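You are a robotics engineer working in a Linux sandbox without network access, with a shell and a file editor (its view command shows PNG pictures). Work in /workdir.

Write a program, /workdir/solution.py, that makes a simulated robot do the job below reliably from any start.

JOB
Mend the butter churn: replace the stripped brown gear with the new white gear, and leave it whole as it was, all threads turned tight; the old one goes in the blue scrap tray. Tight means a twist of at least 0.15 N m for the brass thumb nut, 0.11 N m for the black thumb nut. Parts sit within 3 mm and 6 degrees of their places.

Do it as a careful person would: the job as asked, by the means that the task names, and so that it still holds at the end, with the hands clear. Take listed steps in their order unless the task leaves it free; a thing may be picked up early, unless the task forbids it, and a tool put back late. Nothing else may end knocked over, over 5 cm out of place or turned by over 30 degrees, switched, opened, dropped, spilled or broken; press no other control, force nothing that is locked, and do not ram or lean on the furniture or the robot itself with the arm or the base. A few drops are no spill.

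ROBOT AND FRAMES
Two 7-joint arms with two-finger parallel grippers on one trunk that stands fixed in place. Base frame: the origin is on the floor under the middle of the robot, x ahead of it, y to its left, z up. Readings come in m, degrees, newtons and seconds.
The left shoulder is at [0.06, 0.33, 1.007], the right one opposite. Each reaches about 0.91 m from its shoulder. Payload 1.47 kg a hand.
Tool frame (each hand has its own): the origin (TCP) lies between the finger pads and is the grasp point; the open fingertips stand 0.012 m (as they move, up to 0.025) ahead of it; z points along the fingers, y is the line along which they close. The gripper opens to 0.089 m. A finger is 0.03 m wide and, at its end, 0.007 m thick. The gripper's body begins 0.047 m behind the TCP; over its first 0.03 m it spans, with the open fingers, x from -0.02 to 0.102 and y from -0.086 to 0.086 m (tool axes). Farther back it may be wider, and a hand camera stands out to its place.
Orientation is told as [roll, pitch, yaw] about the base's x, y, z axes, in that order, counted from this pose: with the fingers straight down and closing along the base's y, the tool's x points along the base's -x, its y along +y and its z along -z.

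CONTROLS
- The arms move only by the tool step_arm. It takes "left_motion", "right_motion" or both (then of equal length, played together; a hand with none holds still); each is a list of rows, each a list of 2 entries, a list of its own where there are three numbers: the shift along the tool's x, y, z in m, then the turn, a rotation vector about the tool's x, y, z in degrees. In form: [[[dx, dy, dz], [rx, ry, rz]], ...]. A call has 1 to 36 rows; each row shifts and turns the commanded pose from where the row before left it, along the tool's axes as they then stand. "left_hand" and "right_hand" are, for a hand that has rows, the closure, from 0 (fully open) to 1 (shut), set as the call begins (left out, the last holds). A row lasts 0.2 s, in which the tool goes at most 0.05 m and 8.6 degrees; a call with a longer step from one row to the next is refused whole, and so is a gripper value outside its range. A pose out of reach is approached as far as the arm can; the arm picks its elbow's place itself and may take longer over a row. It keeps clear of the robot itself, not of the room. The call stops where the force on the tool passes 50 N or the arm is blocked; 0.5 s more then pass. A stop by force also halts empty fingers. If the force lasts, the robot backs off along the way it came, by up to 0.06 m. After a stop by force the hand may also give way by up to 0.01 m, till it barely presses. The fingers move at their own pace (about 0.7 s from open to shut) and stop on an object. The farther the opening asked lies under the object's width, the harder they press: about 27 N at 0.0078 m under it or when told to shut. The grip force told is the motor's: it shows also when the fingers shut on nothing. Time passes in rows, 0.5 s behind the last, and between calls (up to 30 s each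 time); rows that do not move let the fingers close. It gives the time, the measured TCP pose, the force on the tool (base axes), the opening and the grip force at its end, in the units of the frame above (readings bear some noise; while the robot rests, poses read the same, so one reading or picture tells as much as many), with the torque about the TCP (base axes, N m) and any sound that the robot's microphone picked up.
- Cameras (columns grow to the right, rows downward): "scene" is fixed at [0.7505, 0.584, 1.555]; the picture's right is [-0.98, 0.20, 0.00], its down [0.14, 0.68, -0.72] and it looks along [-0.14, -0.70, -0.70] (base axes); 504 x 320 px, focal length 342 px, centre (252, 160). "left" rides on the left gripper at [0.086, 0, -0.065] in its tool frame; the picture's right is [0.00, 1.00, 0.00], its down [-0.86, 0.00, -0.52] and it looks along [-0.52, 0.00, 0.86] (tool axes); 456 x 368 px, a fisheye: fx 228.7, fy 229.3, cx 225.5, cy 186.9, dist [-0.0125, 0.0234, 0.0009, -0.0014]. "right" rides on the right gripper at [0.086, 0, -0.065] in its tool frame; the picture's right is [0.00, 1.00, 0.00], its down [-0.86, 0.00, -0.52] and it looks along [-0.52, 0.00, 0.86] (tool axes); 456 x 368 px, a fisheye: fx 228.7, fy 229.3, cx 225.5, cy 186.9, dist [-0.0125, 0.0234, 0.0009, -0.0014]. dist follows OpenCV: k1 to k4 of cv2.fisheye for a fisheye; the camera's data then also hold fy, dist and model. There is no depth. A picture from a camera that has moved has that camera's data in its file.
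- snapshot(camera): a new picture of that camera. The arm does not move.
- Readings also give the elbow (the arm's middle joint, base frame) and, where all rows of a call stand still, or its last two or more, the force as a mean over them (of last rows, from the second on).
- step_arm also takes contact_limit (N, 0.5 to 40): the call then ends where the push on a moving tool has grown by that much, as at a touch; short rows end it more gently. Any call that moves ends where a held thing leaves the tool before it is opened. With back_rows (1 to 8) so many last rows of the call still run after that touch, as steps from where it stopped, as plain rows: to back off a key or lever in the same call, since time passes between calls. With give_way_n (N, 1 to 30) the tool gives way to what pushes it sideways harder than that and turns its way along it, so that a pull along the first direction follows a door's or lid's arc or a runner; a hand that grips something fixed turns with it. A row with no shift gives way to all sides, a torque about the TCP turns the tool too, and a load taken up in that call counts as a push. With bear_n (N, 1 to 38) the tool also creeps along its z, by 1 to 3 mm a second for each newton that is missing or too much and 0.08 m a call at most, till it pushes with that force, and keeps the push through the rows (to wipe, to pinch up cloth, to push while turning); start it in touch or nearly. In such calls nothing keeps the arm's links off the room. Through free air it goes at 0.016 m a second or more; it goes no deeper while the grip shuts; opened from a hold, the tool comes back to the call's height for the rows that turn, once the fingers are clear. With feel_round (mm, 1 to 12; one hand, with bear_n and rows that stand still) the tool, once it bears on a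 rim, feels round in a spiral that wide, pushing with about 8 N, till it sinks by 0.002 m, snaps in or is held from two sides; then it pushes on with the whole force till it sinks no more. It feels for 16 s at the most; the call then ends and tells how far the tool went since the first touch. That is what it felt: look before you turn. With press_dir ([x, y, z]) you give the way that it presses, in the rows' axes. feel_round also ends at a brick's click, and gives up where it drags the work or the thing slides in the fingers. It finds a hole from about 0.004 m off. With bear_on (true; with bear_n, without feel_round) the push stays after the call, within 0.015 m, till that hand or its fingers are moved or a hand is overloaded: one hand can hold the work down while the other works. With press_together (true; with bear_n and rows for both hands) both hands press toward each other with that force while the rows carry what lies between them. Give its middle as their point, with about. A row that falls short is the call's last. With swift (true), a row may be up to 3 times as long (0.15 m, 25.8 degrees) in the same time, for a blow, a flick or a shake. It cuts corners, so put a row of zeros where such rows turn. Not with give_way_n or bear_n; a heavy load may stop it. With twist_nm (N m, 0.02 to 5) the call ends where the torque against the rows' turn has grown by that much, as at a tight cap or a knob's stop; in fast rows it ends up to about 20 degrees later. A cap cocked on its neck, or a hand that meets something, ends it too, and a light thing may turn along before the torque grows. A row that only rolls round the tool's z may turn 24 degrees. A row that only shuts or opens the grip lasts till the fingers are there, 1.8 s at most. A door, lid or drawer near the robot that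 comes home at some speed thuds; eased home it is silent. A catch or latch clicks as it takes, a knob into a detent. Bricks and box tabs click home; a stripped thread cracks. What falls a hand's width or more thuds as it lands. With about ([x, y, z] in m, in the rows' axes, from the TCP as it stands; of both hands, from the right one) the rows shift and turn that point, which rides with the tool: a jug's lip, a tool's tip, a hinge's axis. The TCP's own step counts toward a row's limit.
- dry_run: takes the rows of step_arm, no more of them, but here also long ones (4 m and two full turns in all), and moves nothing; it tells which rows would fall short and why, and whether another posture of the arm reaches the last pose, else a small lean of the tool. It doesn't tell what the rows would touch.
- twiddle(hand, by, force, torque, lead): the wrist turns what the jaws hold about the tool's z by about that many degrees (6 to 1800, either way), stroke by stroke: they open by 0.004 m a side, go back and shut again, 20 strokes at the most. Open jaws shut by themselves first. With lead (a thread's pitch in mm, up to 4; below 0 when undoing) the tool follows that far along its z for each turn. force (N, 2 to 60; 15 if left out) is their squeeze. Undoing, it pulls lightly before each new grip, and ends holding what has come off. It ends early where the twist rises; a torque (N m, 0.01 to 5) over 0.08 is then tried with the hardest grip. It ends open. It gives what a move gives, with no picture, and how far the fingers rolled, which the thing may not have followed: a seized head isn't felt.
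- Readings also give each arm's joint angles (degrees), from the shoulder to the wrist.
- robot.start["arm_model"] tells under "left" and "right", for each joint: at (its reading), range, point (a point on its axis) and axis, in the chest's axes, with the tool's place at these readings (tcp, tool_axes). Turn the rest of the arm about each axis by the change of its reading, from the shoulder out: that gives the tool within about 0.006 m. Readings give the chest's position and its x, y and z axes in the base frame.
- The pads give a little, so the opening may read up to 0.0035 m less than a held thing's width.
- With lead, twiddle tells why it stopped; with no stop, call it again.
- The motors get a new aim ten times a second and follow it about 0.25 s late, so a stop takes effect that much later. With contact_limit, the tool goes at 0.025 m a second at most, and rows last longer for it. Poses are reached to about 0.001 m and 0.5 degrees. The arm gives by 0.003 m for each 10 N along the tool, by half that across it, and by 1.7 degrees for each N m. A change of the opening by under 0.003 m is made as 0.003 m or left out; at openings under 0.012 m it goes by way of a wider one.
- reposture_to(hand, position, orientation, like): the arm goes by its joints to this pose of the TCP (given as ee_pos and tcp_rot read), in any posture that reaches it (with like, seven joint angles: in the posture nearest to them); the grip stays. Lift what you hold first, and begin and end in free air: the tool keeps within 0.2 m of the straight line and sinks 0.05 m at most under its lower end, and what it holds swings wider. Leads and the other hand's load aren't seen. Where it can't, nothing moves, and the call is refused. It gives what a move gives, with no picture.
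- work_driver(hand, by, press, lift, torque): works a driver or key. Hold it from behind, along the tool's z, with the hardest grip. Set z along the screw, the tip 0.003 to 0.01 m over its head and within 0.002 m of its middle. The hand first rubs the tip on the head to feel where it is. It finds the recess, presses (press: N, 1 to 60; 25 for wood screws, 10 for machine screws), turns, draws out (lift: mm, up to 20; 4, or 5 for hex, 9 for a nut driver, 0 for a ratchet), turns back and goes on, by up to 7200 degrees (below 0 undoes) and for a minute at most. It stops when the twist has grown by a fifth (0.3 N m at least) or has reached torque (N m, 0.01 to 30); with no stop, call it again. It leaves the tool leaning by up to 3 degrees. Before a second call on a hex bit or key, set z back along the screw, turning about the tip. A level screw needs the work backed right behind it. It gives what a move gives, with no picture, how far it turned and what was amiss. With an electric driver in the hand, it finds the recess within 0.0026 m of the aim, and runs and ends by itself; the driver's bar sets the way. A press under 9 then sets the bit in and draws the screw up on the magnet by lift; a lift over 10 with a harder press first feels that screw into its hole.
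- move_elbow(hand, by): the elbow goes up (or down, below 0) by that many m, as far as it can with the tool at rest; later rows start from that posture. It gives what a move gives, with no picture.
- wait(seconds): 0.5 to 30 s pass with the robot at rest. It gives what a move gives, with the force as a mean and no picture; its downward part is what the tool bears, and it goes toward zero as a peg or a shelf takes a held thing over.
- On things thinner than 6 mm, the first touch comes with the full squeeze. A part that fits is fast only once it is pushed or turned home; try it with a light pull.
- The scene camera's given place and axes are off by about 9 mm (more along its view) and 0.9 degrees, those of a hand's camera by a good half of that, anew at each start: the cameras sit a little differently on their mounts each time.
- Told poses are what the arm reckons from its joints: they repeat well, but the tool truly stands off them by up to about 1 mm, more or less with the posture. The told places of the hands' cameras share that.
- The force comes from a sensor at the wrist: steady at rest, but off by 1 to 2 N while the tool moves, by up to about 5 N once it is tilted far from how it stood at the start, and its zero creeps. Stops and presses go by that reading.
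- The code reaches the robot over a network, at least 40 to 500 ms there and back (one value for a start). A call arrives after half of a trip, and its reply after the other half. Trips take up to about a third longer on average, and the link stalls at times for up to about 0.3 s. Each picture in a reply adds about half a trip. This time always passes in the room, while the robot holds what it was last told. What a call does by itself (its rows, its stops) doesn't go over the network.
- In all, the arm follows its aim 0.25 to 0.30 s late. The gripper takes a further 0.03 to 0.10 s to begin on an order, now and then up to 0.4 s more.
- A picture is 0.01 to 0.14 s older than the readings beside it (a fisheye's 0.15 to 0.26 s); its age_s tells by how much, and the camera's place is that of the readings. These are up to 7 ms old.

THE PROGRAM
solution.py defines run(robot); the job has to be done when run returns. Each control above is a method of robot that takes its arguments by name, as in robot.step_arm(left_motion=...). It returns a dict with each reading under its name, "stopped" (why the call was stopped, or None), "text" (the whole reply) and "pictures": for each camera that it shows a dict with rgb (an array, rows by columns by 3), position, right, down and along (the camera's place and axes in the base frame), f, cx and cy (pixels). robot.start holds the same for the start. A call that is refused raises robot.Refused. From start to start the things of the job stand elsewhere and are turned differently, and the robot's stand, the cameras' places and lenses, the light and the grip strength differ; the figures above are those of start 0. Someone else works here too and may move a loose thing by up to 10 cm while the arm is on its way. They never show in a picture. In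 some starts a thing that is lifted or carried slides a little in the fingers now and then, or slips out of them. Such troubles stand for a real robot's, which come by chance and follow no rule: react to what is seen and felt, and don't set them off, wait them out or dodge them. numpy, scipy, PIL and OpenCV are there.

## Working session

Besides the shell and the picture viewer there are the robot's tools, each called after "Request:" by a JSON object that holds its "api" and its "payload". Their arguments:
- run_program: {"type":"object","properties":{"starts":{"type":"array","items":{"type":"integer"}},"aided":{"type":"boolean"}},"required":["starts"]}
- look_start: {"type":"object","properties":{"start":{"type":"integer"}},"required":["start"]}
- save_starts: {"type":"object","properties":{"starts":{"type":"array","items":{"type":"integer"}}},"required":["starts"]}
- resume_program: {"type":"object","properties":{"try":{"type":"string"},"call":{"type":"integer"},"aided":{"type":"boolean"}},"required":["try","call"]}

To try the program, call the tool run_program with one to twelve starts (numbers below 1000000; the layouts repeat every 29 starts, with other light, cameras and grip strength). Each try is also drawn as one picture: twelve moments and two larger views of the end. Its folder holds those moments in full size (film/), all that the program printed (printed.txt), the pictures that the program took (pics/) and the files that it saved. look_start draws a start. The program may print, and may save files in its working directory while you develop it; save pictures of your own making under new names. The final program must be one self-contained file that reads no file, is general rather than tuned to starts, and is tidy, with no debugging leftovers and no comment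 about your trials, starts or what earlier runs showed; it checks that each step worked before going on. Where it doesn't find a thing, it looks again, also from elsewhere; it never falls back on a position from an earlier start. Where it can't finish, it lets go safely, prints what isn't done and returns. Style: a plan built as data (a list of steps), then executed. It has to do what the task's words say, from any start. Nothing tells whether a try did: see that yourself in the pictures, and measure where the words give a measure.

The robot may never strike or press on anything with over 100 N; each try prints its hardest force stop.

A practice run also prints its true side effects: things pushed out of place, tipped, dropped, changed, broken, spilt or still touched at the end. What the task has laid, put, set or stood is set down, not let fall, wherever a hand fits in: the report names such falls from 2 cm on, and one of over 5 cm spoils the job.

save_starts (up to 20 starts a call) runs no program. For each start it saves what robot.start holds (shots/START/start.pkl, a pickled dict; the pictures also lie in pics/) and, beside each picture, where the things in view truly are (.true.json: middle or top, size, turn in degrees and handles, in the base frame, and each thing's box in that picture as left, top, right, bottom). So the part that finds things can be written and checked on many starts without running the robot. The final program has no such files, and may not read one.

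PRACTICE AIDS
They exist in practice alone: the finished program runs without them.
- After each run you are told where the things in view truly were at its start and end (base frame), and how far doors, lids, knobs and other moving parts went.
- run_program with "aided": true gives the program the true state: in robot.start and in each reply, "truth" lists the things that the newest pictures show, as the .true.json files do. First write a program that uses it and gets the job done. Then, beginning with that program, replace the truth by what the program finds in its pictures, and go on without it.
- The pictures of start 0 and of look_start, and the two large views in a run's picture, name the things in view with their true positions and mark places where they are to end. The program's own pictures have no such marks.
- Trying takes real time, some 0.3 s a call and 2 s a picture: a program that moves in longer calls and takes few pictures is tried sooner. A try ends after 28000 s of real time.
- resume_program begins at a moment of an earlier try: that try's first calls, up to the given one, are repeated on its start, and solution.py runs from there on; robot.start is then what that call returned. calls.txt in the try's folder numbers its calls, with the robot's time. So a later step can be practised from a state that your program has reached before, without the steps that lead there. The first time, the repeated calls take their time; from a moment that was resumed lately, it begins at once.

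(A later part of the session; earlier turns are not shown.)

```bash
cd /workdir; sed -n 1,330p src/g_job.py
```

```text
# ---------------------------------------------------------------- handling things on the table

TILTS = (0.0, 8.0, 16.0, 24.0, 31.0, 38.0, 45.0)
RIGHTING = (-15.0, 60.0)        # the tilts at which a fallen part is picked up and set down
CLEAR = 0.016           # between a carried part and what it passes over
ASTRIDE = 0.012         # an opening for touching, which has room for the post
NEEDS = (ROOMY + 0.008, ROOMY, 2 * LEAST_GAP)       # room round a free spot, from the wished to the least
CHURN_MOVES = sorted(product((0.0, -0.04, 0.04), np.arange(-0.15, 0.16, 0.05), (0.0,), (0.0, -30.0, 30.0, -55.0, 55.0)),
                     key=lambda move: norm(move[:2]) + abs(move[3]) / 800)
CHURN_GRIP_X = -0.008   # where the gripper's body clears the black nut


class Handler(Scout):
    """Picks things up and sets them down."""

    def __init__(self, robot):
        super().__init__(robot)
        self.churn_home = None      # where the churn belongs, while it is moved aside

    def seize(self, hand, thing):
        if "churn" in (thing.name, thing.where):
            hand.comply(6, opening=0.0)
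        else:
            hand.grip(0.0)
        if abs(hand.opening - thing.width) > 0.003:
            self.release(hand, thing)
            raise Trouble(f"the {hand.side} hand has missed the {thing.name}")

    def release(self, hand, thing, back=0.03):
        hand.grip(wide_for(thing))
        self.check(hand, hand.move(backed(hand.aim, back)))

    def come_down(self, hand, thing, pose, distance):
        """Brings the open fingers round a thing."""
        self.go(hand, backed(pose, distance), opening=wide_for(thing), settle=1)
        if hand.move(pose, step=0.005, contact_limit=5, settle=1):
            hand.move(backed(hand.aim, distance))
            raise Trouble(f"something is in the way of the fingers at the {thing.name}")

    def grasp(self, way, thing, need=LEAST_GAP):
        """The pose with which a thing on the table is taken, and the room there."""
        turns = ALL_ROUND if thing.round else self.turns_for(thing) if way == self.upright else np.array([0.0, 180.0])
        return self.room.grasp(way, thing, thing.place, need, turns + (0.0 if thing.round else thing.place[3]))

    def turns_for(self, thing):
        """The hand's yaws against a thing's own with which the wrist can have it on the churn."""
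        seat = self.seat_of(thing)
        return np.array([turn for turn in (0.0, 180.0)
                         if abs(wrap(seat[3] + turn - self.right.outward(seat))) <= WRIST_RANGE + 8])

    def pick(self, way, thing):
        hand = way.hand
        if not hand.calibrated:
            self.calibrate(hand, self.tray)
        pose, _ = self.grasp(way, thing)
        self.locate(hand, thing, None if pose is None else pose[3], 0.16)
        pose, _ = self.grasp(way, thing)
        if pose is None:
            raise Trouble(f"the {hand.side} hand can't get at the {thing.name}")
        self.come_down(hand, thing, pose, min(thing.height, 0.04) + 0.015)
        self.seize(hand, thing)
        if thing.pitch and not way.tilt:
            self.centre(hand, thing)
        hand.take(thing, way)
        hand.hold[1] = 0.0
        self.check(hand, hand.move(shifted(hand.aim, dz=0.025), step=0.0125))

    def centre(self, hand, nut):
        """Centres a nut between the fingers by a second grip across the first, where there is room to turn."""
        for turn in (90, -90, 60, -60):
            poses = sampled([hand.aim, shifted(hand.aim, yaw=turn)], 1.0, 5.0)
            at_elbow = hand.elbow_room(hand.reading("joint angles"), poses, self.room.wall)
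            if min(self.room.access(hand, poses, nut).min(), at_elbow) > 2 * LEAST_GAP:
                hand.grip(nut.width + 0.012)
                hand.roll(poses[-1, 3])
                self.seize(hand, nut)
                nut.place[:2] = hand.pose[:2]
                return

    def hover_over(self, hand, place, need=LEAST_GAP):
        """The pose that has the held thing a little over a place, if there is room and a way there."""
        pose, _ = self.room.grasp(hand.way, hand.held, place, need)
        if pose is None:
            return None
        pose = shifted(hand.pose_for(place, pose[3]), dz=hand.held.slack + CLEAR)
        return pose if self.room.route(hand, pose, hand.opening) else None

    def put(self, hand, place, where="table"):
        """Sets the held thing down by touch."""
        thing, pose = hand.held, self.hover_over(hand, place)
        if pose is None:
            raise Trouble(f"the {hand.side} hand can't get to the {where}")
        self.go(hand, pose)
        touched = hand.feel(-thing.slack - CLEAR - 0.018, 3, step=0.004)
        self.check(hand)
        rests = touched and hand.held_place[2] < place[2] + thing.slack + 0.002
        if not rests or (where == "tray" and not self.in_place(hand, self.tray)):
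            hand.move(shifted(pose, dz=0.01))
            raise Trouble(f"the {thing.name} doesn't come to rest where it should")
        hand.give_up(where)
        thing.place[2] = place[2]
        self.release(hand, thing, min(thing.height, 0.04) + 0.015)

    def free_spots(self, thing, near, *ways):
        """Spots where all these grips have room for a thing, and that room; roomy ones first."""
        for need, spot in product(NEEDS, self.room.spots(thing, near, ways)):
            if all(self.room.grasp(way, thing, spot, need)[1] for way in ways):
                yield spot, need

    def lay_aside(self, hand, near, *ways):
        """Sets what the hand holds on a free spot, from where its own grip and these others can take it again."""
        thing = hand.held
        for spot, need in self.free_spots(thing, near, hand.way, *ways):
            if self.leaves_room(thing, spot) and self.hover_over(hand, spot, need) is not None:
                return self.put(hand, spot)
        raise Trouble(f"there is no room for the {thing.name}")

    def leaves_room(self, thing, spot):
        """Whether the cover, if it has yet to come off, will find a spot with a thing at this one."""
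        if self.cover.where != "churn" or self.things["brown gear"].where != "churn":
            return True
        spots = self.room.spots(self.cover, self.churn.place, [self.upright])
        return any(self.room.grasp(self.upright, self.cover, other, 2 * LEAST_GAP)[1]
                   for other in spots[norm(spots - spot) > 0.06 + thing.radius])

    def ways(self, thing, place=None, need=LEAST_GAP):
        """The grips that can take a thing where it is, or else have it at a place, each with its merit."""
        merits, backs = {}, (0.0, 0.012) if thing.tall else (0.0,)
        for hand, tilt, back in product((self.right, self.left), TILTS, backs):
            way = Grip(hand, tilt, back)
            _, room = self.grasp(way, thing, need) if place is None else self.room.grasp(way, thing, place, need)
            if room:
                merits[way] = 1000 * room - 0.3 * tilt - 600 * back - 4 * (not hand.calibrated)
        return merits

    def relay(self, thing, firsts, lasts):
        """The best short chain of grips from the first ones to the last, each sharing a spot with the next."""
        def meet(a, b):
            if (a, b) not in known:
                known[a, b] = any(self.free_spots(thing, thing.place, a, b))
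            return known[a, b]

        known, bridges = {}, [[]] + [[Grip(self.right, tilt)] for tilt in TILTS[3::2]]
        ends = sorted(product(firsts, lasts), key=lambda ends: -firsts[ends[0]] - lasts[ends[1]])
        chains = [[a] for a, b in ends if a == b] + [[a, *bridge, b] for bridge in bridges for a, b in ends[:6]]
        for chain in chains:
            if all(map(meet, chain, chain[1:])):
                return chain
        raise Trouble(f"the {thing.name} can't be brought where it has to go")

    def hand_on(self, thing, chain, near):
        """Passes a thing along a chain of grips, by way of the table, till it stands ready for the last one."""
        for way, following in zip(chain, chain[1:]):
            if thing.where != "hand":
                self.pick(way, thing)
            self.lay_aside(way.hand, near, following)

    def at_hand(self, thing):
        return self.grasp(self.upright, thing, 2 * LEAST_GAP)[1] > 0

    def free_up(self, thing):
        """Sees to it that some grip has room to take a thing from the table."""
        if self.at_hand(thing) or self.ways(thing, need=ROOMY if thing.tall else LEAST_GAP):
            return
        if thing.tall or not self.drag(thing):
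            self.make_way(thing, lambda: self.ways(thing, need=ROOMY))

    def bring_near(self, thing):
        """Brings a part to where the upright right hand can take it."""
        self.free_up(thing)
        if not self.at_hand(thing):
            self.hand_on(thing, self.relay(thing, self.ways(thing), {self.upright: 0}), thing.place)

    def drag(self, thing):
        """Slides a flat thing as little as will let a grip take it; tells whether that could be done."""
        start, top = thing.place, point_of(thing.place, z=thing.face[1])
        for length, way in product((0.035, 0.06, 0.09, 0.13), heading(ALL_ROUND[::2])[:, :2]):
            thing.place = start + [*length * way, 0.0, 0.0]
            helps = self.room.read(self.room.inland, thing.place[None])[0] > 0.04 and self.ways(thing, need=ROOMY)
            thing.place = start
            for tilt, hand, turn in product(TILTS, (self.right, self.left), (0.0, 90.0, -90.0)) if helps else ():
                pose = tool_pose(top + 0.03 * UP, hand.outward(top) + turn, tilt)
                track = sampled([pose, shifted(pose, *length * way)], 0.008, 5.0)
                clear = self.room.gaps(hand, track, ASTRIDE, load_of(thing, start, pose), [thing]).min() > 0
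                if clear and self.room.route(hand, shifted(pose, dz=0.015), ASTRIDE):
                    self.press_and_slide(hand, thing, pose, length * way)
                    return True
        return False

    def press_and_slide(self, hand, thing, pose, shift):
        hand.grip(ASTRIDE)
        self.go(hand, shifted(pose, dz=0.015), settle=1)
        if not hand.feel(-0.03, 3):
            raise Trouble(f"the {thing.name} isn't felt")
        start = shifted(hand.aim, dz=-0.002)
        self.check(hand, hand.move(start, shifted(start, *shift), shifted(start, *shift, dz=0.02), step=0.006))
        thing.place[:2] += shift
        self.locate(hand, thing, height=0.16)

    def tip_back(self, thing, place):
        """Takes a part that lies with its top toward the place's yaw, and sets it down tipped back by the wrist.

        A part that the hands can't take that way round is only brought nearer.  Tells where it is then.
        """
        def choice(need=LEAST_GAP):
            for way, turns, fallen.width, last_tilt in plans:
                pose, _ = self.room.grasp(way, fallen, place, need, place[3] + turns)
                if pose is not None:
                    return way.hand, pose, last_tilt
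            return None

        size = min(max(thing.radius, 0.7 * thing.height), 0.035)
        fallen = Thing(thing.name, (cylinder(2 * size, 0.0, 0.03),), (), True, grip_z=0.028, slack=0.03, place=place)
        hands = (self.right, self.left)
        plans = [(Grip(hand, tilt), np.array([180.0, 168.0, 192.0]), 0.035, RIGHTING[1])
                 for tilt in (RIGHTING[0], 0.0) for hand in hands]
        plans += [(Grip(hand, tilt), 180.0 + np.linspace(-spread, spread, 13), min(2 * size, 0.06), tilt)
                  for spread, tilt, hand in product((45.0, 120.0), (*TILTS, RIGHTING[1] - 5), hands)]
        if not (choice() or self.make_way(fallen, lambda: choice(ROOMY))):
            raise Trouble(f"the {thing.name} lies out of reach")
        hand, pose, last_tilt = choice()
        self.come_down(hand, fallen, pose, 0.05)
        if hand.grip(0.0) < 0.008:
            raise Trouble(f"the {hand.side} hand has missed the {thing.name}")
        fallen.width = hand.opening
        hand.take(fallen, Grip(hand, last_tilt))
        self.check(hand, hand.move(shifted(hand.aim, dz=0.04), step=0.0125))
        self.lay_aside(hand, place, *([self.upright] if hand is self.right else []))
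        return fallen.place

    # ------------------------------------------------------------ moving the churn

    def make_way(self, thing, reached):
        """Moves the churn as little as will do, if it is what keeps the hands from a thing; tells whether it was."""
        churn, start = self.churn, self.churn.place
        others = [thing, *(other for other in self.room.standing([churn]) if other.where != "churn")]
        for place in start + CHURN_MOVES[1:]:
            if self.churn_fits(place) and self.churn_passes(place, others):
                self.note(churn, place)
                helps = reached()
                self.note(churn, start)
                if helps:
                    self.churn_home = start if self.churn_home is None else self.churn_home
                    self.shift_churn(place)
                    return True
        return False

    def churn_grip(self, place):
        """The pose that holds the churn by its housing, with the camera over the handle."""
        return tool_pose(point_of(place, CHURN_GRIP_X, self.churn.grip_z), self.right.wrist_yaw(place, place[3]))

    def churn_fits(self, place):
        """Whether the churn would stand on the table at a place, where the right hand can hold it and work on it."""
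        above = [tool_pose(point_of(place, solid.x, solid.top + 0.05), 180.0) for solid in (STUD, POST)]
        poses = np.array([self.churn_grip(place), *above])
        return (self.room.read(self.room.inland, placed(self.churn.shell(0.01), place)).min() > 0.01
                and self.room.gaps(self.right, poses, FULL_OPENING, NO_LOAD, self.things.values()).min() > 0)

    def churn_passes(self, place, others):
        """Whether the churn keeps clear of other things on its way to a place, or draws away from them."""
        track = np.array([placed(self.churn.shell(0.01), at) for at in np.linspace(self.churn.place, place, 7)])
        gaps = [other.distance(track).min(1) for other in others]
        return all(gap.min() >= min(gap[0] - 0.001, MARGIN) for gap in gaps)

    def shift_churn(self, place):
        """Lifts the churn just clear of the table, and stands it at a place close by."""
        hand, churn = self.right, self.churn
        self.locate(hand, churn, churn.place[3])
        self.come_down(hand, churn, self.churn_grip(churn.place), 0.06)
        self.seize(hand, churn)
        hand.take(churn, self.upright)
        end = hand.pose_for(place, place[3] - hand.hold[3])
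        path = shifted(hand.aim, dz=0.009), shifted(end, dz=0.009), shifted(end, dz=-0.002)
        stopped = hand.move(*path, step=0.003, turn=3.0)
        hand.give_up("table")
        self.note(churn, np.r_[churn.place[:2], place[2], churn.place[3]])
        self.release(hand, churn, 0.06)
        self.check(hand, stopped)
        self.locate(hand, churn, place[3])
        if norm(churn.place[:2] - place[:2]) > 0.01 or abs(churn.place[3] - place[3]) > 6:
            raise Trouble("the churn hasn't come along")

    def restore_churn(self):
        """Brings the churn back to where it belongs, unless a part that has yet to go on lies in the way."""
        loose = [thing for thing in self.things.values() if thing.seat and thing.where == "table"]
        if self.churn_home is not None and self.churn_passes(self.churn_home, loose):
            self.shift_churn(self.churn_home)
            self.churn_home = None


# ---------------------------------------------------------------- the job

THREAD_TURNS = 6.0      # from a nut's first catch to its seat
STROKE_RATE = 9.5       # degrees a row; slow enough for the hand to give way, so that the churn stands still


class Job(Handler):
    """The steps of the repair.  Each can be begun again after trouble, from the state that the things are in."""

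    def __init__(self, robot):
        super().__init__(robot)
        self.crank_home = 0.0

    def get_ready(self):
        for hand in (self.left, self.right):
            hand.straighten()

    def take_measure(self):
        """Calibrates the right camera on the churn, and feels the churn's height."""
        views = self.calibrate(self.right, self.churn, free=(0, 1, 2, 3))
        place = self.churn.place + [0, 0, self.feel_top(self.things["black nut"], 0.03), 0]
        self.room.table_z = place[2]
        self.note(self.churn, fit(views, self.marks(self.churn), place, seen=[self.churn.place] * len(views))[0])
        self.read_table()
        self.read_crank()
        self.crank_home = self.crank_turn

    def feel_top(self, thing, doubt=0.012):
        """Touches a part on the churn with the fingertips, astride its post; tells how far it is above its seat."""
        hand = self.right
        top = point_of(self.seat_of(thing), *thing.face) + tips_ahead(ASTRIDE) * UP
        pose = tool_pose(top + doubt * UP, hand.wrist_yaw(top, hand.aim[3]))
        self.go(hand, pose, ignore=[thing], settle=1)
        touched = hand.grip(ASTRIDE) < ASTRIDE + 0.004 and hand.feel(-2 * doubt, 2.5, step=0.0015)
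        above = hand.pose[2] - top[2]
        hand.move(pose)
        if not touched:
            raise Trouble(f"the {thing.name} isn't felt")
        return above
```

```bash
cd /workdir; sed -n 331,650p src/g_job.py; cat src/h_run.py
```

```text
    def read_crank(self):
        """Notes which way the crank points on the churn, from a view in which it lies across."""
        middle = self.right.outward(self.churn.place)
        view = self.locate(self.right, self.churn, middle + wrap(self.crank.place[3] + 90 - middle, 180.0))
        seat, marks = self.seat_of(self.crank), self.crank.marks
        cells = grid(seat - 0.1, seat + 0.1, 0.002, seat[2])
        _, place = search([view], marks, cells, np.arange(0.0, 360.0, 5.0), norm(cells - seat[:3]) < 0.002)
        place, _ = fit([view], marks, np.r_[seat[:3], place[3]], free=(3,))
        self.crank_turn = wrap(place[3] - self.churn.place[3])
        self.note(self.churn, self.churn.place)

    def seat_pose(self, thing, yaw, above=0.0):
        position = point_of(self.seat_of(thing), z=thing.grip_z + above)
        return tool_pose(position, self.right.wrist_yaw(position, yaw))

    # ------------------------------------------------------------ taking apart

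    def remove(self, name):
        thing = self.things[name]
        if thing.where == "churn":
            self.take_off(thing)
        for hand in (self.right, self.left):
            if hand.held is thing:
                self.lay_aside(hand, self.churn.place + [-0.03, -0.17, 0.0, 0.0])

    def scrap(self, name):
        """Takes a gear off the churn and stands it in the tray, by way of the table where the tray is far."""
        gear = self.things[name]
        if gear.where == "tray":
            return
        holder = self.left if self.left.held else self.right
        if gear.where == "hand":
            self.locate(holder, self.tray, height=0.22)
        elif gear.where == "table":
            self.free_up(gear)
        firsts = {"churn": {self.upright: 0}, "hand": {holder.way: 0}}.get(gear.where) or self.ways(gear)
        chain = self.relay(gear, firsts, self.ways(gear, self.tray_floor()))
        hand = chain[-1].hand
        if gear.where == "churn":
            if len(chain) == 1:
                self.locate(hand, self.tray, height=0.22)
            self.take_off(gear)
        self.hand_on(gear, chain, self.tray.place)
        if gear.where == "table":
            if hand.calibrated:
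                self.locate(hand, self.tray, height=0.22)
            self.pick(chain[-1], gear)
        self.put(hand, self.tray_floor(), "tray")
        view = self.locate(hand, self.tray, height=0.22)
        gear.where = "lost"
        place = self.spot(gear, [view], self.round_about(self.tray, 0.09))
        if place is None or not self.in_tray(place):
            raise Trouble(f"the {gear.name} isn't seen in the tray")
        gear.where = "tray"

    def tray_floor(self):
        return self.tray.place + [0.0, 0.0, TRAY_FLOOR, 0.0]

    def in_tray(self, place):
        return self.tray.distance(place[:3] + TRAY_FLOOR * UP) < 0

    def take_off(self, thing):
        hand = self.right
        if thing is self.crank:
            self.read_crank()
        else:
            self.locate(hand, self.churn)
        seat = self.seat_of(thing)
        above = 0.0
        if thing.pitch:
            hand.set_elbow([self.seat_pose(thing, hand.outward(seat) + WRIST_RANGE)], self.room.wall)
            above = max(self.feel_top(thing), 0.0)
        yaw = hand.outward(seat) - 65.0 * bool(thing.pitch) if thing.round else seat[3] + self.turns_for(thing)[0]
        self.come_down(hand, thing, self.seat_pose(thing, yaw, above), min(thing.height, 0.035) + 0.004)
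        self.seize(hand, thing)
        if thing.pitch:
            self.unscrew(thing, above / thing.pitch)
        thing.place[2] = hand.pose[2] - thing.grip_z
        hand.take(thing, self.upright)
        start = hand.aim
        stuck = hand.feel(seat[2] + thing.lift + CLEAR - thing.place[2], 8, step=0.005)
        self.check(hand)
        if stuck:
            hand.move(start, step=0.005, contact_limit=8)
            hand.give_up("churn")
            self.release(hand, thing)
            raise Trouble(f"the {thing.name} doesn't come off")

    # ------------------------------------------------------------ threads

    def follow(self, nut):
        """Corrects a nut's place along the line on which the fingers have centred on it."""
        pose = self.right.pose
        line = heading(pose[3] + 90.0)
        nut.place[:3] += line * dot(pose[:3] - nut.place[:3], line)

    def regrip(self, nut, yaw, turns):
        """Takes a new hold of a nut that is so many turns from its seat; tells the wrist's twist without it."""
        hand = self.right
        self.follow(nut)
        nut.place[2] = self.seat_of(nut)[2] + max(turns, 0.0) * nut.pitch
        hand.grip(nut.width + 0.012)
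        hand.aim = hand.pose
        hand.move(np.r_[hand.aim[:2], nut.place[2] + nut.grip_z + 0.001, hand.aim[3:]])
        hand.roll(yaw)
        hand.move(tool_pose(point_of(nut.place, z=nut.grip_z + 0.001), yaw), settle=2)
        idle = hand.reading("ft_torque")[2]
        self.seize(hand, nut)
        self.follow(nut)
        return idle

    def on_thread(self):
        """Tugs lightly at the nut in the hand."""
        hand, start = self.right, self.right.aim
        fast = hand.feel(0.01, 3.5, step=0.0007)
        if fast:
            hand.move(start)
        return fast

    def unscrew(self, nut, turns):
        hand = self.right
        middle = hand.outward(hand.aim)
        while turns < 2 * THREAD_TURNS:
            self.regrip(nut, middle - WRIST_RANGE, turns)
            hand.roll(middle + WRIST_RANGE, STROKE_RATE, 3, give_way_n=1)
            turns += WRIST_RANGE / 180
            if turns > THREAD_TURNS - 1.5 and not self.on_thread():
                return
        self.release(hand, nut)
        raise Trouble(f"the {nut.name} doesn't come off its thread")

    def start_thread(self, nut):
        """Turns the held nut under a light push till its thread has caught."""
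        hand = self.right
        middle, start = hand.outward(hand.aim), hand.aim
        for _ in range(3):
            cocked = hand.roll(middle - WRIST_RANGE, STROKE_RATE, 3, give_way_n=1, bear_n=4, twist_nm=0.08)
            self.check(hand)
            if not cocked and self.on_thread():
                return
            hand.roll(middle + WRIST_RANGE, STROKE_RATE, 3, give_way_n=1)
        hand.feel(start[2] + 0.012 - hand.aim[2], 8)
        raise Trouble(f"the {nut.name} doesn't catch its thread")

    def screw_down(self, nut):
        hand, turns, spare = self.right, THREAD_TURNS - WRIST_RANGE / 180, 0.025
        middle = hand.outward(hand.aim)
        while turns > -4:
            self.regrip(nut, middle + WRIST_RANGE, turns)
            seated = hand.roll(middle - WRIST_RANGE, STROKE_RATE, 3, give_way_n=1, twist_nm=0.08)
            turns -= WRIST_RANGE / 180
            if seated:
                if self.tighten(nut, self.regrip(nut, middle + 60, turns)) >= nut.tight + spare:
                    return
                spare = max(spare - 0.01, 0.005)        # a weak grip slips soon over the twist asked for
        self.release(hand, nut)
        raise Trouble(f"the {nut.name} doesn't get tight")

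    def tighten(self, nut, idle):
        """Turns on in small steps till the twist is well over that asked for; tells what the wrist read twice.

        The hand bears down, so that the churn neither slides nor rocks, as long as the fingertips stay clear of it.
        """
        hand, twists, lowest = self.right, [0.0, 0.0], self.right.aim[2] - 0.0025
        while len(twists) < 15 and min(twists[-2:]) < nut.tight + 0.045 and hand.aim[2] > lowest:
            hand.roll(hand.aim[3] - 4, rate=2, settle=2, give_way_n=3, bear_n=4)
            twists.append(hand.reading("ft_torque")[2] - idle)
        hand.comply(4)
        return sorted(twists)[-2]

    # ------------------------------------------------------------ putting together

    def install(self, name):
        thing, hand = self.things[name], self.right
        self.remove(name)
        if thing is self.crank:
            self.square_gear()
        self.bring_near(thing)
        seat = self.seat_of(thing)
        self.locate(hand, self.churn, hand.outward(seat) + 45.0 * bool(thing.pitch) if thing.round
                    else seat[3] + self.turns_for(thing)[0])
        self.pick(self.upright, thing)
        self.insert(thing)
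        if thing.pitch:
            self.start_thread(thing)
            hand.give_up("churn")
            self.screw_down(thing)
        else:
            hand.comply(8, bear_n=6)
            hand.give_up("churn")
        self.note(self.churn, self.churn.place + np.r_[thing.place[:2] - self.seat_of(thing)[:2], 0.0, 0.0])
        self.release(hand, thing, min(thing.height, 0.025) + 0.014)
        if self.feel_top(thing) > 0.002:
            raise Trouble(f"the {thing.name} isn't down on its seat")

    def insert(self, thing):
        """Lowers the held thing into its seat.  Where it stands on the post, the likeliest other place is tried.

        After a near miss the hole's lead-in nudges the hand toward the right place.
        """
        hand, seat = self.right, self.seat_of(thing)
        yaw = hand.outward(seat) + WRIST_RANGE * bool(thing.pitch) if thing.round else seat[3] - hand.hold[3]
        home = hand.pose_for(seat, hand.wrist_yaw(seat, yaw))
        self.go(hand, shifted(home, dz=thing.lift + CLEAR), settle=2)
        force, play, nudge = (3, 0.0006, 0.9) if thing.pitch else (9, 0.001, 0.5)
        offsets = grid([-0.005] * 2, [0.0051] * 2, 0.0001)[..., :2]
        belief = prior = bell(norm(offsets), 0.0014)
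        top = thing.lift
        for _ in range(12):
            tried, idle = hand.pose[:2] - home[:2], hand.reading("force")[:2]
            touched = hand.feel(home[2] - 0.011 - hand.aim[2], force, step=0.002 if thing.pitch else 0.004)
            self.check(hand)
            height = hand.pose[2] - home[2]
            if not touched or height < -0.004:
                break
            if height < (top - thing.lift + THREAD_TURNS * thing.pitch + 0.0015 if thing.pitch else thing.slack):
                return
            if height > top + 0.002:        # it has slid in the fingers: it may have been in the hole before
                top, belief = height, prior
            miss = norm(offsets - tried)
            lead_in = nudge * unit(offsets - tried) * ramp(miss, 0.0021, 0.0015)[..., None]
            agreement = bell(norm(hand.reading("force")[:2] - idle - lead_in), 0.35)
            belief = belief * (0.05 + ramp(miss, 0.7 * play, 1.4 * play)) * (0.1 + agreement)
            chance = ndimage.gaussian_filter(belief, 0.6 * play / 0.0001)
            offset = offsets[np.unravel_index(np.argmax(chance), chance.shape)]
            self.check(hand, hand.move(shifted(home, *tried, dz=top + 0.005), step=0.01, settle=1))
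            self.check(hand, hand.move(shifted(home, *offset, dz=top + 0.005), settle=2))
        hand.feel(home[2] + top + CLEAR - hand.aim[2], 8, step=0.005)
        raise Trouble(f"the {thing.name} doesn't go on")

    def square_gear(self):
        """Turns the gear's square so that its flats lie as the crank's will."""
        hand, gear = self.right, self.things["white gear"]
        self.locate(hand, self.churn)
        self.crank_turn = self.crank_home
        seat = self.seat_of(gear)
        yaw = hand.outward(seat) + wrap(self.seat_of(self.crank)[3] - hand.outward(seat), 90.0)
        pose = tool_pose(point_of(seat, z=SQUARE.bottom + 0.002 + tips_ahead(SQUARE.width)), yaw)
        self.come_down(hand, gear, pose, 0.03)
        if hand.grip(0.0) > SQUARE.width + 0.0015:
            hand.grip(0.032)
            hand.roll(yaw + 40)
            hand.grip(0.0)
            hand.roll(yaw, rate=10)
        flat = abs(hand.opening - SQUARE.width) < 0.0015
        self.release(hand, gear)
        if not flat:
            raise Trouble("the fingers don't find the flats of the gear")

    def point_crank(self):
        """Turns the crank back by its hub if it no longer points as it did."""
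        hand, crank = self.right, self.crank
        for _ in range(3):
            self.read_crank()
            off = wrap(self.crank_turn - self.crank_home)
            if abs(off) < 4:
                return
            self.come_down(hand, crank, self.seat_pose(crank, crank.place[3] + self.turns_for(crank)[0]), 0.04)
            self.seize(hand, crank)
            hand.roll(hand.aim[3] - off, STROKE_RATE, 3, give_way_n=1, twist_nm=0.1)
            self.release(hand, crank, 0.04)
        raise Trouble("the crank doesn't point as it did")

    # ------------------------------------------------------------ after trouble, and at the end

    def recover(self):
        """Looks for what has slipped out of a hand, and at the parts that it may have hit."""
        for thing in self.things.values():
            if thing.where == "lost":
                self.let_go()
                self.retrieve(thing)
                for other in self.room.standing([thing, self.churn]):
                    if thing.where == other.where == "table" and norm(other.place[:2] - thing.place[:2]) < 0.12:
                        self.locate(self.hand_near(other), other, height=0.16)

    def retrieve(self, thing):
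        """Takes a part that has dropped back onto its seat; one that has fallen further is stood on its foot."""
        if norm(thing.place[:2] - self.seat_of(thing)[:2]) < 0.006:
            thing.where = "churn"
            self.note(self.churn, self.churn.place)
            with suppress(Trouble):
                return self.take_off(thing)
        thing.where, thing.place[2], top = "lost", self.room.table_z, 0.0
        for _ in range(6):
            lie, place = self.lie_of(thing)
            scrapped = self.in_tray(place) and thing.name == "brown gear"
            if lie is None or scrapped:
                thing.where = "tray" if scrapped else "table"
                return
            if thing.pitch:     # both ends look alike, so it is tipped on the way that it was tipped before
                place[3] = top + wrap(place[3] - top, 180.0) * (lie.tip < 180)
            thing.place = self.tip_back(thing, place)
            top = thing.place[3]
        raise Trouble(f"the {thing.name} can't be stood up")

    def empty_hands(self):
        for hand in (self.left, self.right):
            if hand.held:
                self.lay_aside(hand, hand.aim)

    def let_go(self):
        """Lowers what a hand still holds till it rests on something, and opens the fingers."""
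        for hand in (self.left, self.right):
            if hand.held:
                hand.feel(self.room.table_z - 0.01 - hand.held_place[2], 3, step=0.005)
                hand.give_up("table")
            if hand.reading("grip_force") > 5:
                hand.grip(hand.opening + 0.02)
                hand.feel(0.03, 5, step=0.005)

    def clear_hands(self):
        for hand in (self.left, self.right):
            self.go(hand, hand.rest)
PLAN = [
    ("straighten the arms", Job.get_ready),
    ("survey the table", Job.survey),
    ("measure the churn", Job.take_measure),
    ("take off the black nut", Job.remove, "black nut"),
    ("take off the crank", Job.remove, "crank"),
    ("take off the brass nut", Job.remove, "brass nut"),
    ("take off the cover", Job.remove, "cover"),
    ("put the brown gear in the tray", Job.scrap, "brown gear"),
    ("fit the white gear", Job.install, "white gear"),
    ("stand the churn where it stood", Job.restore_churn),
    ("fit the cover", Job.install, "cover"),
    ("screw on the brass nut", Job.install, "brass nut"),
    ("fit the crank", Job.install, "crank"),
    ("screw on the black nut", Job.install, "black nut"),
    ("stand the churn where it stood", Job.restore_churn),
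    ("point the crank as it was", Job.point_crank),
    ("take the hands away", Job.clear_hands)]
WIND_UP = [
    ("set down what is held", Job.empty_hands),
    ("let go", Job.let_go),
    ("take the hands away", Job.clear_hands)]
ATTEMPTS = 6


def attempt(job, title, step, *arguments):
    """Tells whether a step went through."""
    try:
        step(job, *arguments)
        return True
    except Exception as trouble:
        print(f"Trouble at '{title}': {trouble}")
        return False


def run(robot):
    job = Job(robot)
    for number, entry in enumerate(PLAN):
        if not any(attempt(job, entry[0], Job.recover) and attempt(job, *entry) for _ in range(ATTEMPTS)):
            for closing in WIND_UP:
                attempt(job, *closing)
            print("Not done:", "; ".join(title for title, *_ in PLAN[number:]))
            return
    print("The churn is mended.")
```

```bash
cd /workdir; cat runs/059_start342/printed.txt; grep -n "Trouble" runs/059_start342/trace.txt; awk '/== step 8 /,/== step 9 /' runs/059_start342/trace.txt | sed -E 's/ +/ /g' | cut -c1-170 | head -50
```

```text
! drop cover from [ 0.704 -0.224  0.973] off seat 0.105 to ([0.705, -0.222, 0.745], 0)
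Trouble at 'take off the cover': the cover has slipped out of the right hand
Trouble at 'fit the white gear': the churn can't be made out
The churn is mended.
241:Trouble at 'take off the cover': the cover has slipped out of the right hand
382:Trouble at 'fit the white gear': the churn can't be made out
== step 8 install ('white gear',)
 set_elbow 0.179
#204 t568 l go>travel>move 11r {} p[0.7407 0.019 0.8498] r[ 0.9 12.2 159.9] F[-0.1 0.2 0.3] T[-0.02 0.03 -0.01] w0.0463 j3 1.8 
#205 snap 24 hand_on>pick>locate>snap [buttec [0.632 -0.097 0.855] -61 0] [whiteg [0.803 -0.01 0.77] -124 0] [gearc [0.705 -0.222 0.745] -136 0] [churnc [0.701 -0.344 0.7
 search 0.99 [ 0.803 -0.01 0.7408 0. ]
 fit 0.73 [ 0.8025 -0.0094 0.7408 0. ] 
 note white gear [ 0.8025 -0.0094 0.7408 0. ]
 set_elbow 0.183
#206 t571 l go>travel>move 6r {'left_hand': 0.4763513513513514} p[0.7757 0.0003 0.833 ] r[ -0.1 31. 160. ] F[-0.1 0.3 0. ] T[ 0. 0.03 -0.02] w0.0463 j3 -1.2 
#207 t574 l pick>come_down>move 12r {'contact_limit': 5} p[ 0.8023 -0.0091 0.7864] r[ -0.1 31. 160. ] F[-0.2 0.2 0.1] T[-0.01 0.01 -0.02] w0.0463 j3 -0.8 
#208 t576 l pick>seize>grip 1r {'left_hand': 1.0} p[ 0.8023 -0.009 0.7865] r[ -0.1 31. 160. ] F[ 0. 0.2 -0.1] T[ 0. 0.02 -0.02] w0.0196 j3 -0.8 
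#209 t578 l hand_on>pick>move 3r {} p[ 0.8024 -0.0093 0.8109] r[ -0.1 31. 160. ] F[ 0. 0.4 -0.4] T[-0.03 0.03 -0.04] w0.0196 j3 -0.7 
 set_elbow 0.176
#210 t581 l go>travel>move 10r {} p[0.5795 0.1103 0.8272] r[ -0.1 31. 160. ] F[0.2 0.2 0. ] T[ 0.01 0.07 -0.04] w0.0196 j3 -6.1 
#211 t584 l put>feel>move 15r {'contact_limit': 3} p[0.5801 0.1094 0.7863] r[ -0.1 31.1 160. ] F[0. 0.3 0.2] T[-0.04 0.03 -0.03] w0.0196 j3 -7.0 stopped in row 13 (left h
#212 t586 l put>release>grip 1r {'left_hand': 0.4763513513513514} p[0.5799 0.1105 0.7867] r[ 0. 31. 160.] F[0. 0.1 0.1] T[ 0.01 0.04 -0.01] w0.0463 j3 -6.9 
#213 t588 l put>release>move 2r {} p[0.5523 0.1196 0.8326] r[ 0. 31. 160.] F[-0.3 0.4 0.3] T[-0.01 0.02 -0.03] w0.0463 j3 -9.2 
 set_elbow 0.162
#214 t591 l go>travel>move 13r {} p[0.3899 0.2801 1.1272] r[ -0.1 0. -180. ] F[-0.2 0.4 0. ] T[-0.04 0.01 -0.01] w0.0468 j3 -6.2 
 set_elbow 0.084
#215 t595 r go>travel>move 11r {} p[ 0.5793 -0.154 1.03 ] r[ 0.4 0. -163.6] F[ 0.3 0.3 -0.4] T[-0.05 0.05 -0.01] w0.0468 j3 6.9 
#216 snap 25 attempt>install>locate>snap [buttec [0.632 -0.097 0.855] -61 0] [whiteg [0.58 0.11 0.77] -125 0] [gearc [0.705 -0.222 0.745] -136 0] [churnc [0.701 -0.344 0.
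 search 0.59 [ 0.6609 -0.1438 0.7408 307.1031]
 fit 0.36 [ 0.6607 -0.1421 0.7408 308.7654] 
 note churn [ 0.6607 -0.1421 0.7408 308.7654]
 set_elbow 0.128
#217 t597 r go>travel>move 4r {} p[ 0.5915 -0.1688 1.029 ] r[ 0.3 0. -163.7] F[ 0.4 0.5 -0.4] T[-0.08 0.07 -0.01] w0.0468 j3 6.2 
#218 snap 26 attempt>install>locate>snap [buttec [0.632 -0.097 0.855] -61 0] [whiteg [0.58 0.11 0.77] -125 0] [gearc [0.705 -0.222 0.745] -136 0] [churnc [0.701 -0.344 0.
 search 0.58 [ 0.6487 -0.1261 0.7408 301.2654]
 fit 0.88 [ 0.6486 -0.1257 0.7408 299.8134] 
 note churn [ 0.6486 -0.1257 0.7408 299.8134]
 set_elbow 0.129
#219 t600 r go>travel>move 4r {} p[ 0.5792 -0.1543 1.0291] r[ 0.4 0. -163.6] F[ 0.2 0.3 -0.3] T[-0.05 0.04 -0.01] w0.0468 j3 6.9 
#220 snap 27 attempt>install>locate>snap [buttec [0.632 -0.097 0.855] -61 0] [whiteg [0.58 0.11 0.77] -125 0] [gearc [0.705 -0.222 0.745] -136 0] [churnc [0.701 -0.344 0.
 search 0.59 [ 0.6606 -0.1437 0.7408 307.3134]
 fit 0.35 [ 0.6609 -0.1424 0.7408 308.8625] 
 note churn [ 0.6609 -0.1424 0.7408 308.8625]
 set_elbow 0.128
#221 t603 r go>travel>move 4r {} p[ 0.5924 -0.1692 1.0289] r[ -0.1 -0.1 -163.6] F[ 0.1 0.3 -0.5] T[-0.05 0.03 -0.01] w0.0468 j3 6.2 
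#222 snap 28 attempt>install>locate>snap [buttec [0.632 -0.097 0.855] -61 0] [whiteg [0.58 0.11 0.77] -125 0] [gearc [0.705 -0.222 0.745] -136 0] [churnc [0.701 -0.344 0.
 search 0.59 [ 0.6489 -0.1264 0.7408 301.3625]
 fit 0.89 [ 0.6491 -0.126 0.7408 299.8021] 
 note churn [ 0.6491 -0.126 0.7408 299.8021]
Trouble at 'fit the white gear': the churn can't be made out
== step 8 install ('white gear',)
 set_elbow 0.129
#223 t606 r go>travel>move 4r {} p[ 0.58 -0.1542 1.0288] r[ -0.1 -0.1 -163.6] F[ 0.2 0.4 -0.4] T[-0.07 0.03 -0.02] w0.0468 j3 6.9 
#224 snap 29 attempt>install>locate>snap [buttec [0.632 -0.097 0.855] -61 0] [whiteg [0.58 0.11 0.77] -125 0] [gearc [0.705 -0.222 0.745] -136 0] [churnc [0.701 -0.344 0.
 search 0.59 [ 0.6491 -0.126 0.7408 299.8021]
 fit 0.81 [ 0.6487 -0.1258 0.7408 299.7149] 
```

```bash
cd /workdir; ls dev dev/keep; cat dev/fakeall.sh; sed -n 1,80p dev/fake.py 2>/dev/null | cut -c1-160
```

```text
dev:
base.py
build.py
carries.py
check.py
collect1.py
droptail.py
elbows.py
env.py
fake.py
fakeall.sh
inserts.py
inserts2.py
inserts3.py
keep
kin.py
layouts.py
lib.py
lies.py
logtail.py
mont.py
resume.py
resume2.py
shifttail.py
short.py
slides.py
sub.py
synth.py
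tr.sh
upsets.py
walls.py
x1.py

dev/keep:
clean_v057.py
export OMP_NUM_THREADS=1 OPENBLAS_NUM_THREADS=1; cd /workdir; (python3 dev/fake.py %0 > /tmp/f0.txt 2>&1 & python3 dev/fake.py %1 > /tmp/f1.txt 2>&1; wait); sort /tmp/f0.txt /tmp/f1.txt | tr -d "'" | grep -E "^[0-9]+ L|Error|Trace"
# kinematic stand-in for the robot: tests the planner on the logged tables
exec(open('/workdir/dev/env.py').read())
import copy, traceback, builtins
def print(*a,**k):
    if k or os.environ.get('V'): builtins.print(*a,**k)
class Refused(Exception): pass
class Fake:
    Refused=Refused
    def __init__(self,start):
        self.start=start; self.calls=0; self.rows=0; self.least=1; self.job=None; self.reply=dict(start,stopped=None,text='')
    def set(self,side,pos,axes):
        self.reply=dict(self.reply); self.reply[side+'_ee_pos']=list(pos)
        self.reply[side+'_tcp_rot']=list(Rotation.from_matrix(axes@FINGERS_DOWN).as_euler('xyz',degrees=True))
    def get(self,side):
        return np.array(self.reply[side+'_ee_pos']),Rotation.from_euler('xyz',self.reply[side+'_tcp_rot'],degrees=True).as_matrix()@FINGERS_DOWN
    def reposture_to(self,hand,position,orientation,like):
        self.set(hand,position,Rotation.from_euler('xyz',orientation,degrees=True).as_matrix()@FINGERS_DOWN)
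        if self.job and self.calls: self.job.notes.append(f"E{hand[0]}{self.reply[hand+'_joint angles'][2]:.0f}>{like[2]:.0f}")
        self.reply[hand+'_joint angles']=list(like); return self.reply
    def step_arm(self,**k):
        side='left' if 'left_motion' in k else 'right'; pos,axes=self.get(side); self.calls+=1; h=getattr(self.job,side); j=np.array(self.reply[side+'_joint ang
        for s,r in k[side+'_motion']:
            pos=pos+axes@s; axes=axes@turned(np.array(r)); self.rows+=1
            for _ in range(2):
                P,A,tcp,miss=h.chain(j,pose_of(pos,axes,0.0)); J=np.c_[np.cross(A,tcp-P),A]; j=j+np.degrees(J@np.linalg.solve(J.T@J+0.0004*np.eye(6),miss))
            if j[3]<-3: j=h.posture(pose_of(pos,axes,0.0),j[2],j+[0,-25,0,45,0,-20,0])
            if side=='right' and self.job.room.wall: self.least=min(self.least,(P+BULGE[0]*h.sign*A)[[3,5],1].min()-BULGE[1]-self.job.room.wall)
        self.set(side,pos,axes)
        self.reply[side+'_joint angles']=list(j)
        if side+'_hand' in k: self.reply[side+'_gripper_width']=(1-k[side+'_hand'])*FULL_OPENING
        return self.reply
def _feel(self,dz,force,step=0.003):
    over={'put':0.018,'insert':0.011,'feel_top':0.012}.get(sys._getframe(1).f_code.co_name,0)
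    self.move(shifted(self.aim,dz=dz+over)); return over>0
Hand.feel=_feel
class FakeJob(Job):
    notes=None
    def seize(self,hand,thing): hand.grip(thing.width)
    def locate(self,hand,thing,yaw=None,height=0.19):
        for _ in range(2):
            points=placed(np.vstack([m.solid.shell(0.012) for m in self.marks(thing) if m.edge]),thing.place)
            self.go(hand,self.room.viewpoint(hand,thing,points,hand.outward(thing.place) if yaw is None else yaw,height),settle=1)
            if thing.name not in self.moves: break
            self.note(thing,self.moves.pop(thing.name))
    def calibrate(self,hand,thing,free=None):
        for turn,height in ((0,0.3),(-80,0.19),(0,0.17),(80,0.19)): self.locate(hand,thing,hand.outward(thing.place)+turn,height)
        hand.calibrated=True
    def in_place(self,hand,thing): return True
    def spot(self,thing,views,cells,least=0): return thing.place
    def read_crank(self): self.locate(self.right,self.churn)
    def start_thread(self,nut): pass
    def unscrew(self,nut,turns): self.right.roll(self.right.outward(self.right.aim)+WRIST_RANGE)
    def screw_down(self,nut): self.right.roll(self.right.outward(self.right.aim)+30)
    def square_gear(self): pass
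    def shift_churn(self,place):
        if norm(place-self.churn.place)>0.01: self.notes.append(f'churn{(place-self.churn.place)[[0,1,3]]}')
        Job.shift_churn(self,place)
    def pick(self,way,thing):
        room=self.grasp(way,thing)[1]
        Job.pick(self,way,thing)
        if way!=self.upright or room<0.012: self.notes.append(f'{thing.name[:5]}:{way.hand.side[0]}{way.tilt:.0f}{"+"*bool(way.back)}/{room*1000:.0f}')
_cache={}
def fake_job(s,d):
    L=d['log']; robot=Fake(d['start']); job=FakeJob(robot); job.notes=[]; job.moves={}; robot.job=job
    job.get_ready()
    job.room.table_z=L[3]['table_z']
    for n,t in (('churn','churn'),('tray','churn scrap'),('white gear','new white gear')):
        p=true_place(L,t); job.note(job.things[n],p if p is not None else L[-1]['things'][n][1])
    job.room.map_table([View(e['pic'],np.zeros(7)) for e in L[:3]]); job.room.table_z=0.74
    for y in (-0.33,-0.11,0.11): job.right.move(tool_pose(np.array([0.57,y,1.147]),180.0,30.0))
    return job
def play(s,d,verbose=False,prep=None):
    job=fake_job(s,d); t=time.time()
    if prep: prep(job)
    try:
        title='calibrate'; job.calibrate(job.right,job.churn)
        for title,step,*a in PLAN[3:]: getattr(FakeJob,step.__name__)(job,*a)
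        r='ok'
    except Trouble as e:
        r=f'FAIL {title}: {e}'
```

```bash
cd /workdir; cat src/d_vision.py; ls runs/059_start342/pics | sed -n 48,60p
```

```text
# ---------------------------------------------------------------- seeing

# Colours are told against the table's wood.  Each has a contrast, for edges, and a share from 0 to 1, for areas.
COLOURS = {
    "red": ((1, -1, 0), lambda r, g, b: ramp(1 - g / r, 0.14, 0.26) * ramp(b / g, 0.6, 0.85)),
    "blue": ((-1, 0, 1), lambda r, g, b: ramp(1 - r / g, 0.13, 0.22) * ramp(1 - r / b, 0.3, 0.4)),
    "brass": ((0, 1, -1), lambda r, g, b: ramp(1 - b / g, 0.18, 0.32)),
    "amber": ((1, 0, -1), lambda r, g, b: ramp(1 - b / g, 0.04, 0.11)),
    "grey": ((-1, 0, 1), lambda r, g, b: ramp(1 - r / b, 0.05, 0.13) * ramp(r / g, 0.7, 0.85)),
    "black": ((-1, 0, 0), lambda r, g, b: ramp(r, 0.85, 0.6) * COLOURS["grey"][1](r, g, b)),
    "wood": ((0, 0, 0), lambda r, g, b: ramp(0.11 - np.hypot(1 - r / g, 1 - b / g), 0.0, 0.06))}
CAMERA_SLANT = 31.2     # between the hand camera's view and the fingers
FREE_VIEW = 40.0        # the fingers hide what lies farther than this from their own direction
MOUNT_SPREAD = [0.005] * 3 + [0.5] * 3 + [0.3]


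def wood_colour(rgb):
    """The colour of the largest warm area of a picture."""
    pixels = cv2.blur(rgb, (5, 5))[::4, ::4].reshape(-1, 3)
    pixels = pixels[(pixels[:, 1] > 50) & (pixels[:, 1] > 0.72 * pixels[:, 0]) & (pixels[:, 2] > 0.6 * pixels[:, 1])]
    hues = pixels[:, ::2] / pixels[:, 1:2]
    warmth = hues[:, 0] - hues[:, 1]
    chosen = warmth > np.quantile(warmth, 0.8)
    for _ in range(4):
        chosen = norm(hues - np.median(hues[chosen], 0)) < 0.06
    hue = np.median(hues[chosen], 0)
    return np.median(pixels[chosen, 1]) * np.array([hue[0], 1.0, hue[1]])


class View:
    """A picture of a hand's camera.

    The mount corrects the camera's told place: a shift, a turn and the pixels by which blur eats into outlines.
    """

    def __init__(self, picture, mount, free=FREE_VIEW):
        self.picture, self.mount, self.free = picture, mount, free
        self.position = np.array(picture["position"])
        self.axes = Rotation.from_matrix(np.array([picture[k] for k in ("right", "down", "along")]).T).as_matrix()
        rgb = picture["rgb"].astype(np.float32)
        self.tint = (rgb / wood_colour(rgb)).astype(np.float32)
        self.hidden = np.zeros(rgb.shape[:2], np.uint8)

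    @property
    def eye(self):
        return self.position + self.axes @ self.mount[:3]

    def rays(self, points):
        return (points - self.eye) @ self.axes @ turned(self.mount[3:6])

    def pixels(self, points):
        rays, lens = self.rays(points), self.picture
        angle = np.arctan2(norm(rays[..., :2]), rays[..., 2])
        radius = angle * np.polyval([*lens["dist"][::-1], 1.0], angle ** 2)
        return unit(rays[..., :2]) * radius[..., None] * [lens["f"], lens["fy"]] + [lens["cx"], lens["cy"]]

    def shows(self, points):
        rays = self.rays(points)
        inside = norm(rays[..., :2]) < 1.6 * rays[..., 2]
        inside &= CAMERA_SLANT + np.degrees(np.arctan2(rays[..., 1], rays[..., 2])) < self.free
        return inside & (read(1.0 - self.hidden, self.pixels(points)) > 0.99)

    def silhouette(self, shells):
        """What these convex bodies cover in the picture."""
        mask = np.zeros_like(self.hidden)
        for shell in shells:
            if np.all(self.rays(shell)[:, 2] > 0):
                cv2.fillConvexPoly(mask, cv2.convexHull((8 * self.pixels(shell)).astype(np.int32)), 1, shift=3)
        return mask

    def hide(self, things):
        """Marks what these things cover, so that it isn't taken for something else."""
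        shells = [placed(solid.shell(0.005), thing.place) for thing in things for solid in thing.solids]
        self.hidden = cv2.dilate(self.silhouette(shells), np.ones((5, 5), np.uint8))

    def contrast(self, colour):
        return self.tint @ np.array(COLOURS[colour][0], np.float32)

    def share(self, colour):
        return COLOURS[colour][1](*cv2.split(cv2.GaussianBlur(self.tint, (0, 0), 0.8) + 0.03))

    def plan(self, colour, cells):
        """The share of a colour at each of these points, and 0 where they can't be seen."""
        return read(self.share(colour), self.pixels(cells)) * self.shows(cells)


def read(image, pixels):
    """The image's values between its pixels, and 0 outside it."""
    return ndimage.map_coordinates(image, [pixels[..., 1], pixels[..., 0]], order=1, output=np.float32)


def search(views, marks, cells, yaws, allowed=True):
    """The score and the place, among level cells and yaws, at which the marks stand out best."""
    marks = [mark for mark in marks if mark.weight]
    cell = cells[1, 0, 0] - cells[0, 0, 0]
    half = np.ceil((max(abs(mark.solid.x) + mark.solid.length / 2 for mark in marks) + 0.015) / cell) * cell
    window = grid([-half] * 2, [half + cell / 2] * 2, cell)
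    plans = [[view.plan(mark.colour, cells + mark.solid.top * UP) for mark in marks] for view in views]
    best = (-np.inf, None)
    for yaw in yaws:
        scores = np.zeros((len(views),) + cells.shape[:2])
        for k, mark in enumerate(marks):
            distance = mark.solid.distance(window @ yawed(yaw) + mark.solid.top * UP)
            inside, ring = distance <= 1e-9, (distance > 0.003) & (distance < 0.014)
            kernel = mark.weight * (inside / inside.sum() - (mark.weight > 0) * ring / ring.sum())
            scores += [cv2.filter2D(plan[k], -1, kernel, borderType=cv2.BORDER_CONSTANT) for plan in plans]
        score = (0.7 * scores.max(0) + 0.3 * scores.mean(0)) * allowed
        at = np.unravel_index(np.argmax(score), score.shape)
        best = max(best, (score[at], np.r_[cells[at], yaw]), key=lambda pair: pair[0])
    return best


def edges(view, marks, place, span):
    """Rows of: outline point in the thing's frame, the edge found near it, the edge's normal and its weight."""
    turn, found = yawed(place[3]), []
    steps = np.arange(-span - 1.0, span + 1.01, 0.25)
    for mark in (mark for mark in marks if mark.edge):
        points, normals = mark.solid.outline(min(0.002, mark.solid.length / 8))
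        facing = np.sum(normals * ((view.eye - place[:3]) @ turn - points), 1) > 0
        points[:, 2] = np.where(facing & (mark.edge == "solid"), mark.solid.bottom, mark.solid.top)
        world = placed(points, place)
        pixels = view.pixels(world)
        along = unit(view.pixels(world + 1e-4 * np.cross(UP, normals) @ turn.T) - pixels)
        across = np.stack([-along[:, 1], along[:, 0]], 1)
        profile = read(view.contrast(mark.colour), pixels[:, None] + steps[:, None] * across[:, None])
        fall = ndimage.gaussian_filter1d(profile, 3.0, axis=1, order=1, mode="nearest") * (4 if mark.weight < 0 else -4)
        peak = 1 + np.argmax(fall[:, 1:-1] * (1 - 0.4 * (steps[1:-1] / steps[-1]) ** 2), 1)
        before, top, after = (fall[np.arange(len(peak)), peak + k] for k in (-1, 0, 1))
        bend = np.minimum(before + after - 2 * top, -1e-9)
        offset = steps[peak] + 0.25 * np.clip((before - after) / (2 * bend), -1, 1)
        weight = ramp(top, 0.01, 0.05) * (np.abs(offset) <= span)
        seen = view.shows(world) & ~(facing & (mark.edge == "far"))
        found.append(np.c_[points, pixels + offset[:, None] * across, across, weight][seen])
    return np.vstack(found)


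def fit(views, marks, place, free=(0, 1, 3), spans=(5, 3, 1.5), seen=()):
    """Moves a place till the marks' outlines lie on edges; gives it, and the share of the outlines that does so.

    Given the places at which the views have each seen the thing, it begins there and corrects their mount too.
    """
    free, start, place, mount = list(free), place, place.copy(), views[0].mount
    scale = np.r_[np.array([0.01, 0.01, 0.01, 10.0])[free], MOUNT_SPREAD if seen else []]

    def misses(x):
        place[free] = start[free] + (x * scale)[:len(free)]
        if seen:
            mount[:] = (x * scale)[len(free):]
        return np.concatenate([np.sum((view.pixels(placed(e[:, :3], place)) - e[:, 3:5]) * e[:, 5:7], 1)
                               for view, e in zip(views, found)]) - mount[6]

    x = np.r_[np.zeros(len(free)), mount if seen else []] / scale
    for span, places in zip(spans, [seen] + [()] * len(spans)):
        found = [edges(view, marks, at, span) for view, at in zip(views, places or [place] * len(views))]
        weights = np.concatenate([e[:, 7] for e in found])
        if weights.sum() < 6:
            return start, 0.0
        x = least_squares(lambda x: np.r_[misses(x) * weights, 0.5 * x], x, loss="soft_l1", f_scale=0.15 * span).x
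        off = misses(x)
    return place, float(np.mean((np.abs(off) < 1.2) * weights))


def best_lie(view, thing, ground):
    """The lie, and the place under its grip, at which a thing's silhouette best covers its colours on some ground."""
    def centre(mask):
        moments = cv2.moments(mask)
        return np.array([moments["m10"], moments["m01"]]) / max(moments["m00"], 1.0)

    patch = np.max([view.share(mark.colour) for mark in thing.marks if mark.weight > 0], 0)
    patch *= view.silhouette([ground]) * (1 - view.hidden)
    slope = np.diff(view.pixels(thing.place[:3] + 0.001 * np.tri(3, k=-1)), axis=0)
    best = (-1.0, None, None)
    for lie, yaw in product(thing.lies, np.arange(0.0, 360.0, 6.0)):
        turn = turned([0.0, lie.tip, 0.0]) @ yawed(lie.spin)
        shells = [(solid.shell(0.004) - lie.grip) @ turn.T for solid in thing.solids]
        place, lowest = np.r_[thing.place[:3], yaw], np.vstack(shells)[:, 2].min()
        for _ in range(3):
            mask = view.silhouette([placed(shell - lowest * UP, place) for shell in shells])
            place[:2] += 0.001 * (centre(patch) - centre(mask)) @ np.linalg.inv(slope)
        overlap = np.minimum(mask, patch).sum() / max(np.maximum(mask, patch).sum(), 1.0)
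        best = max(best, (overlap, lie, place), key=lambda entry: entry[0])
    return best[1:]


def shows_hole(view, nut):
    """Whether the middle of a nut's upper face is dark, as it is when the nut lies upside down."""
    def brightness(diameter):
        ring = placed(cylinder(diameter, nut.height, nut.height).shell(0.001), nut.place)
        return np.median(read(view.tint[..., 1], view.pixels(ring)))

    return brightness(0.002) < 0.6 * brightness(0.013)
228_left.png
230_left.json
230_left.png
232_left.json
232_left.png
240_left.json
240_left.png
244_left.json
244_left.png
246_left.json
246_left.png
258_right.json
258_right.png
```

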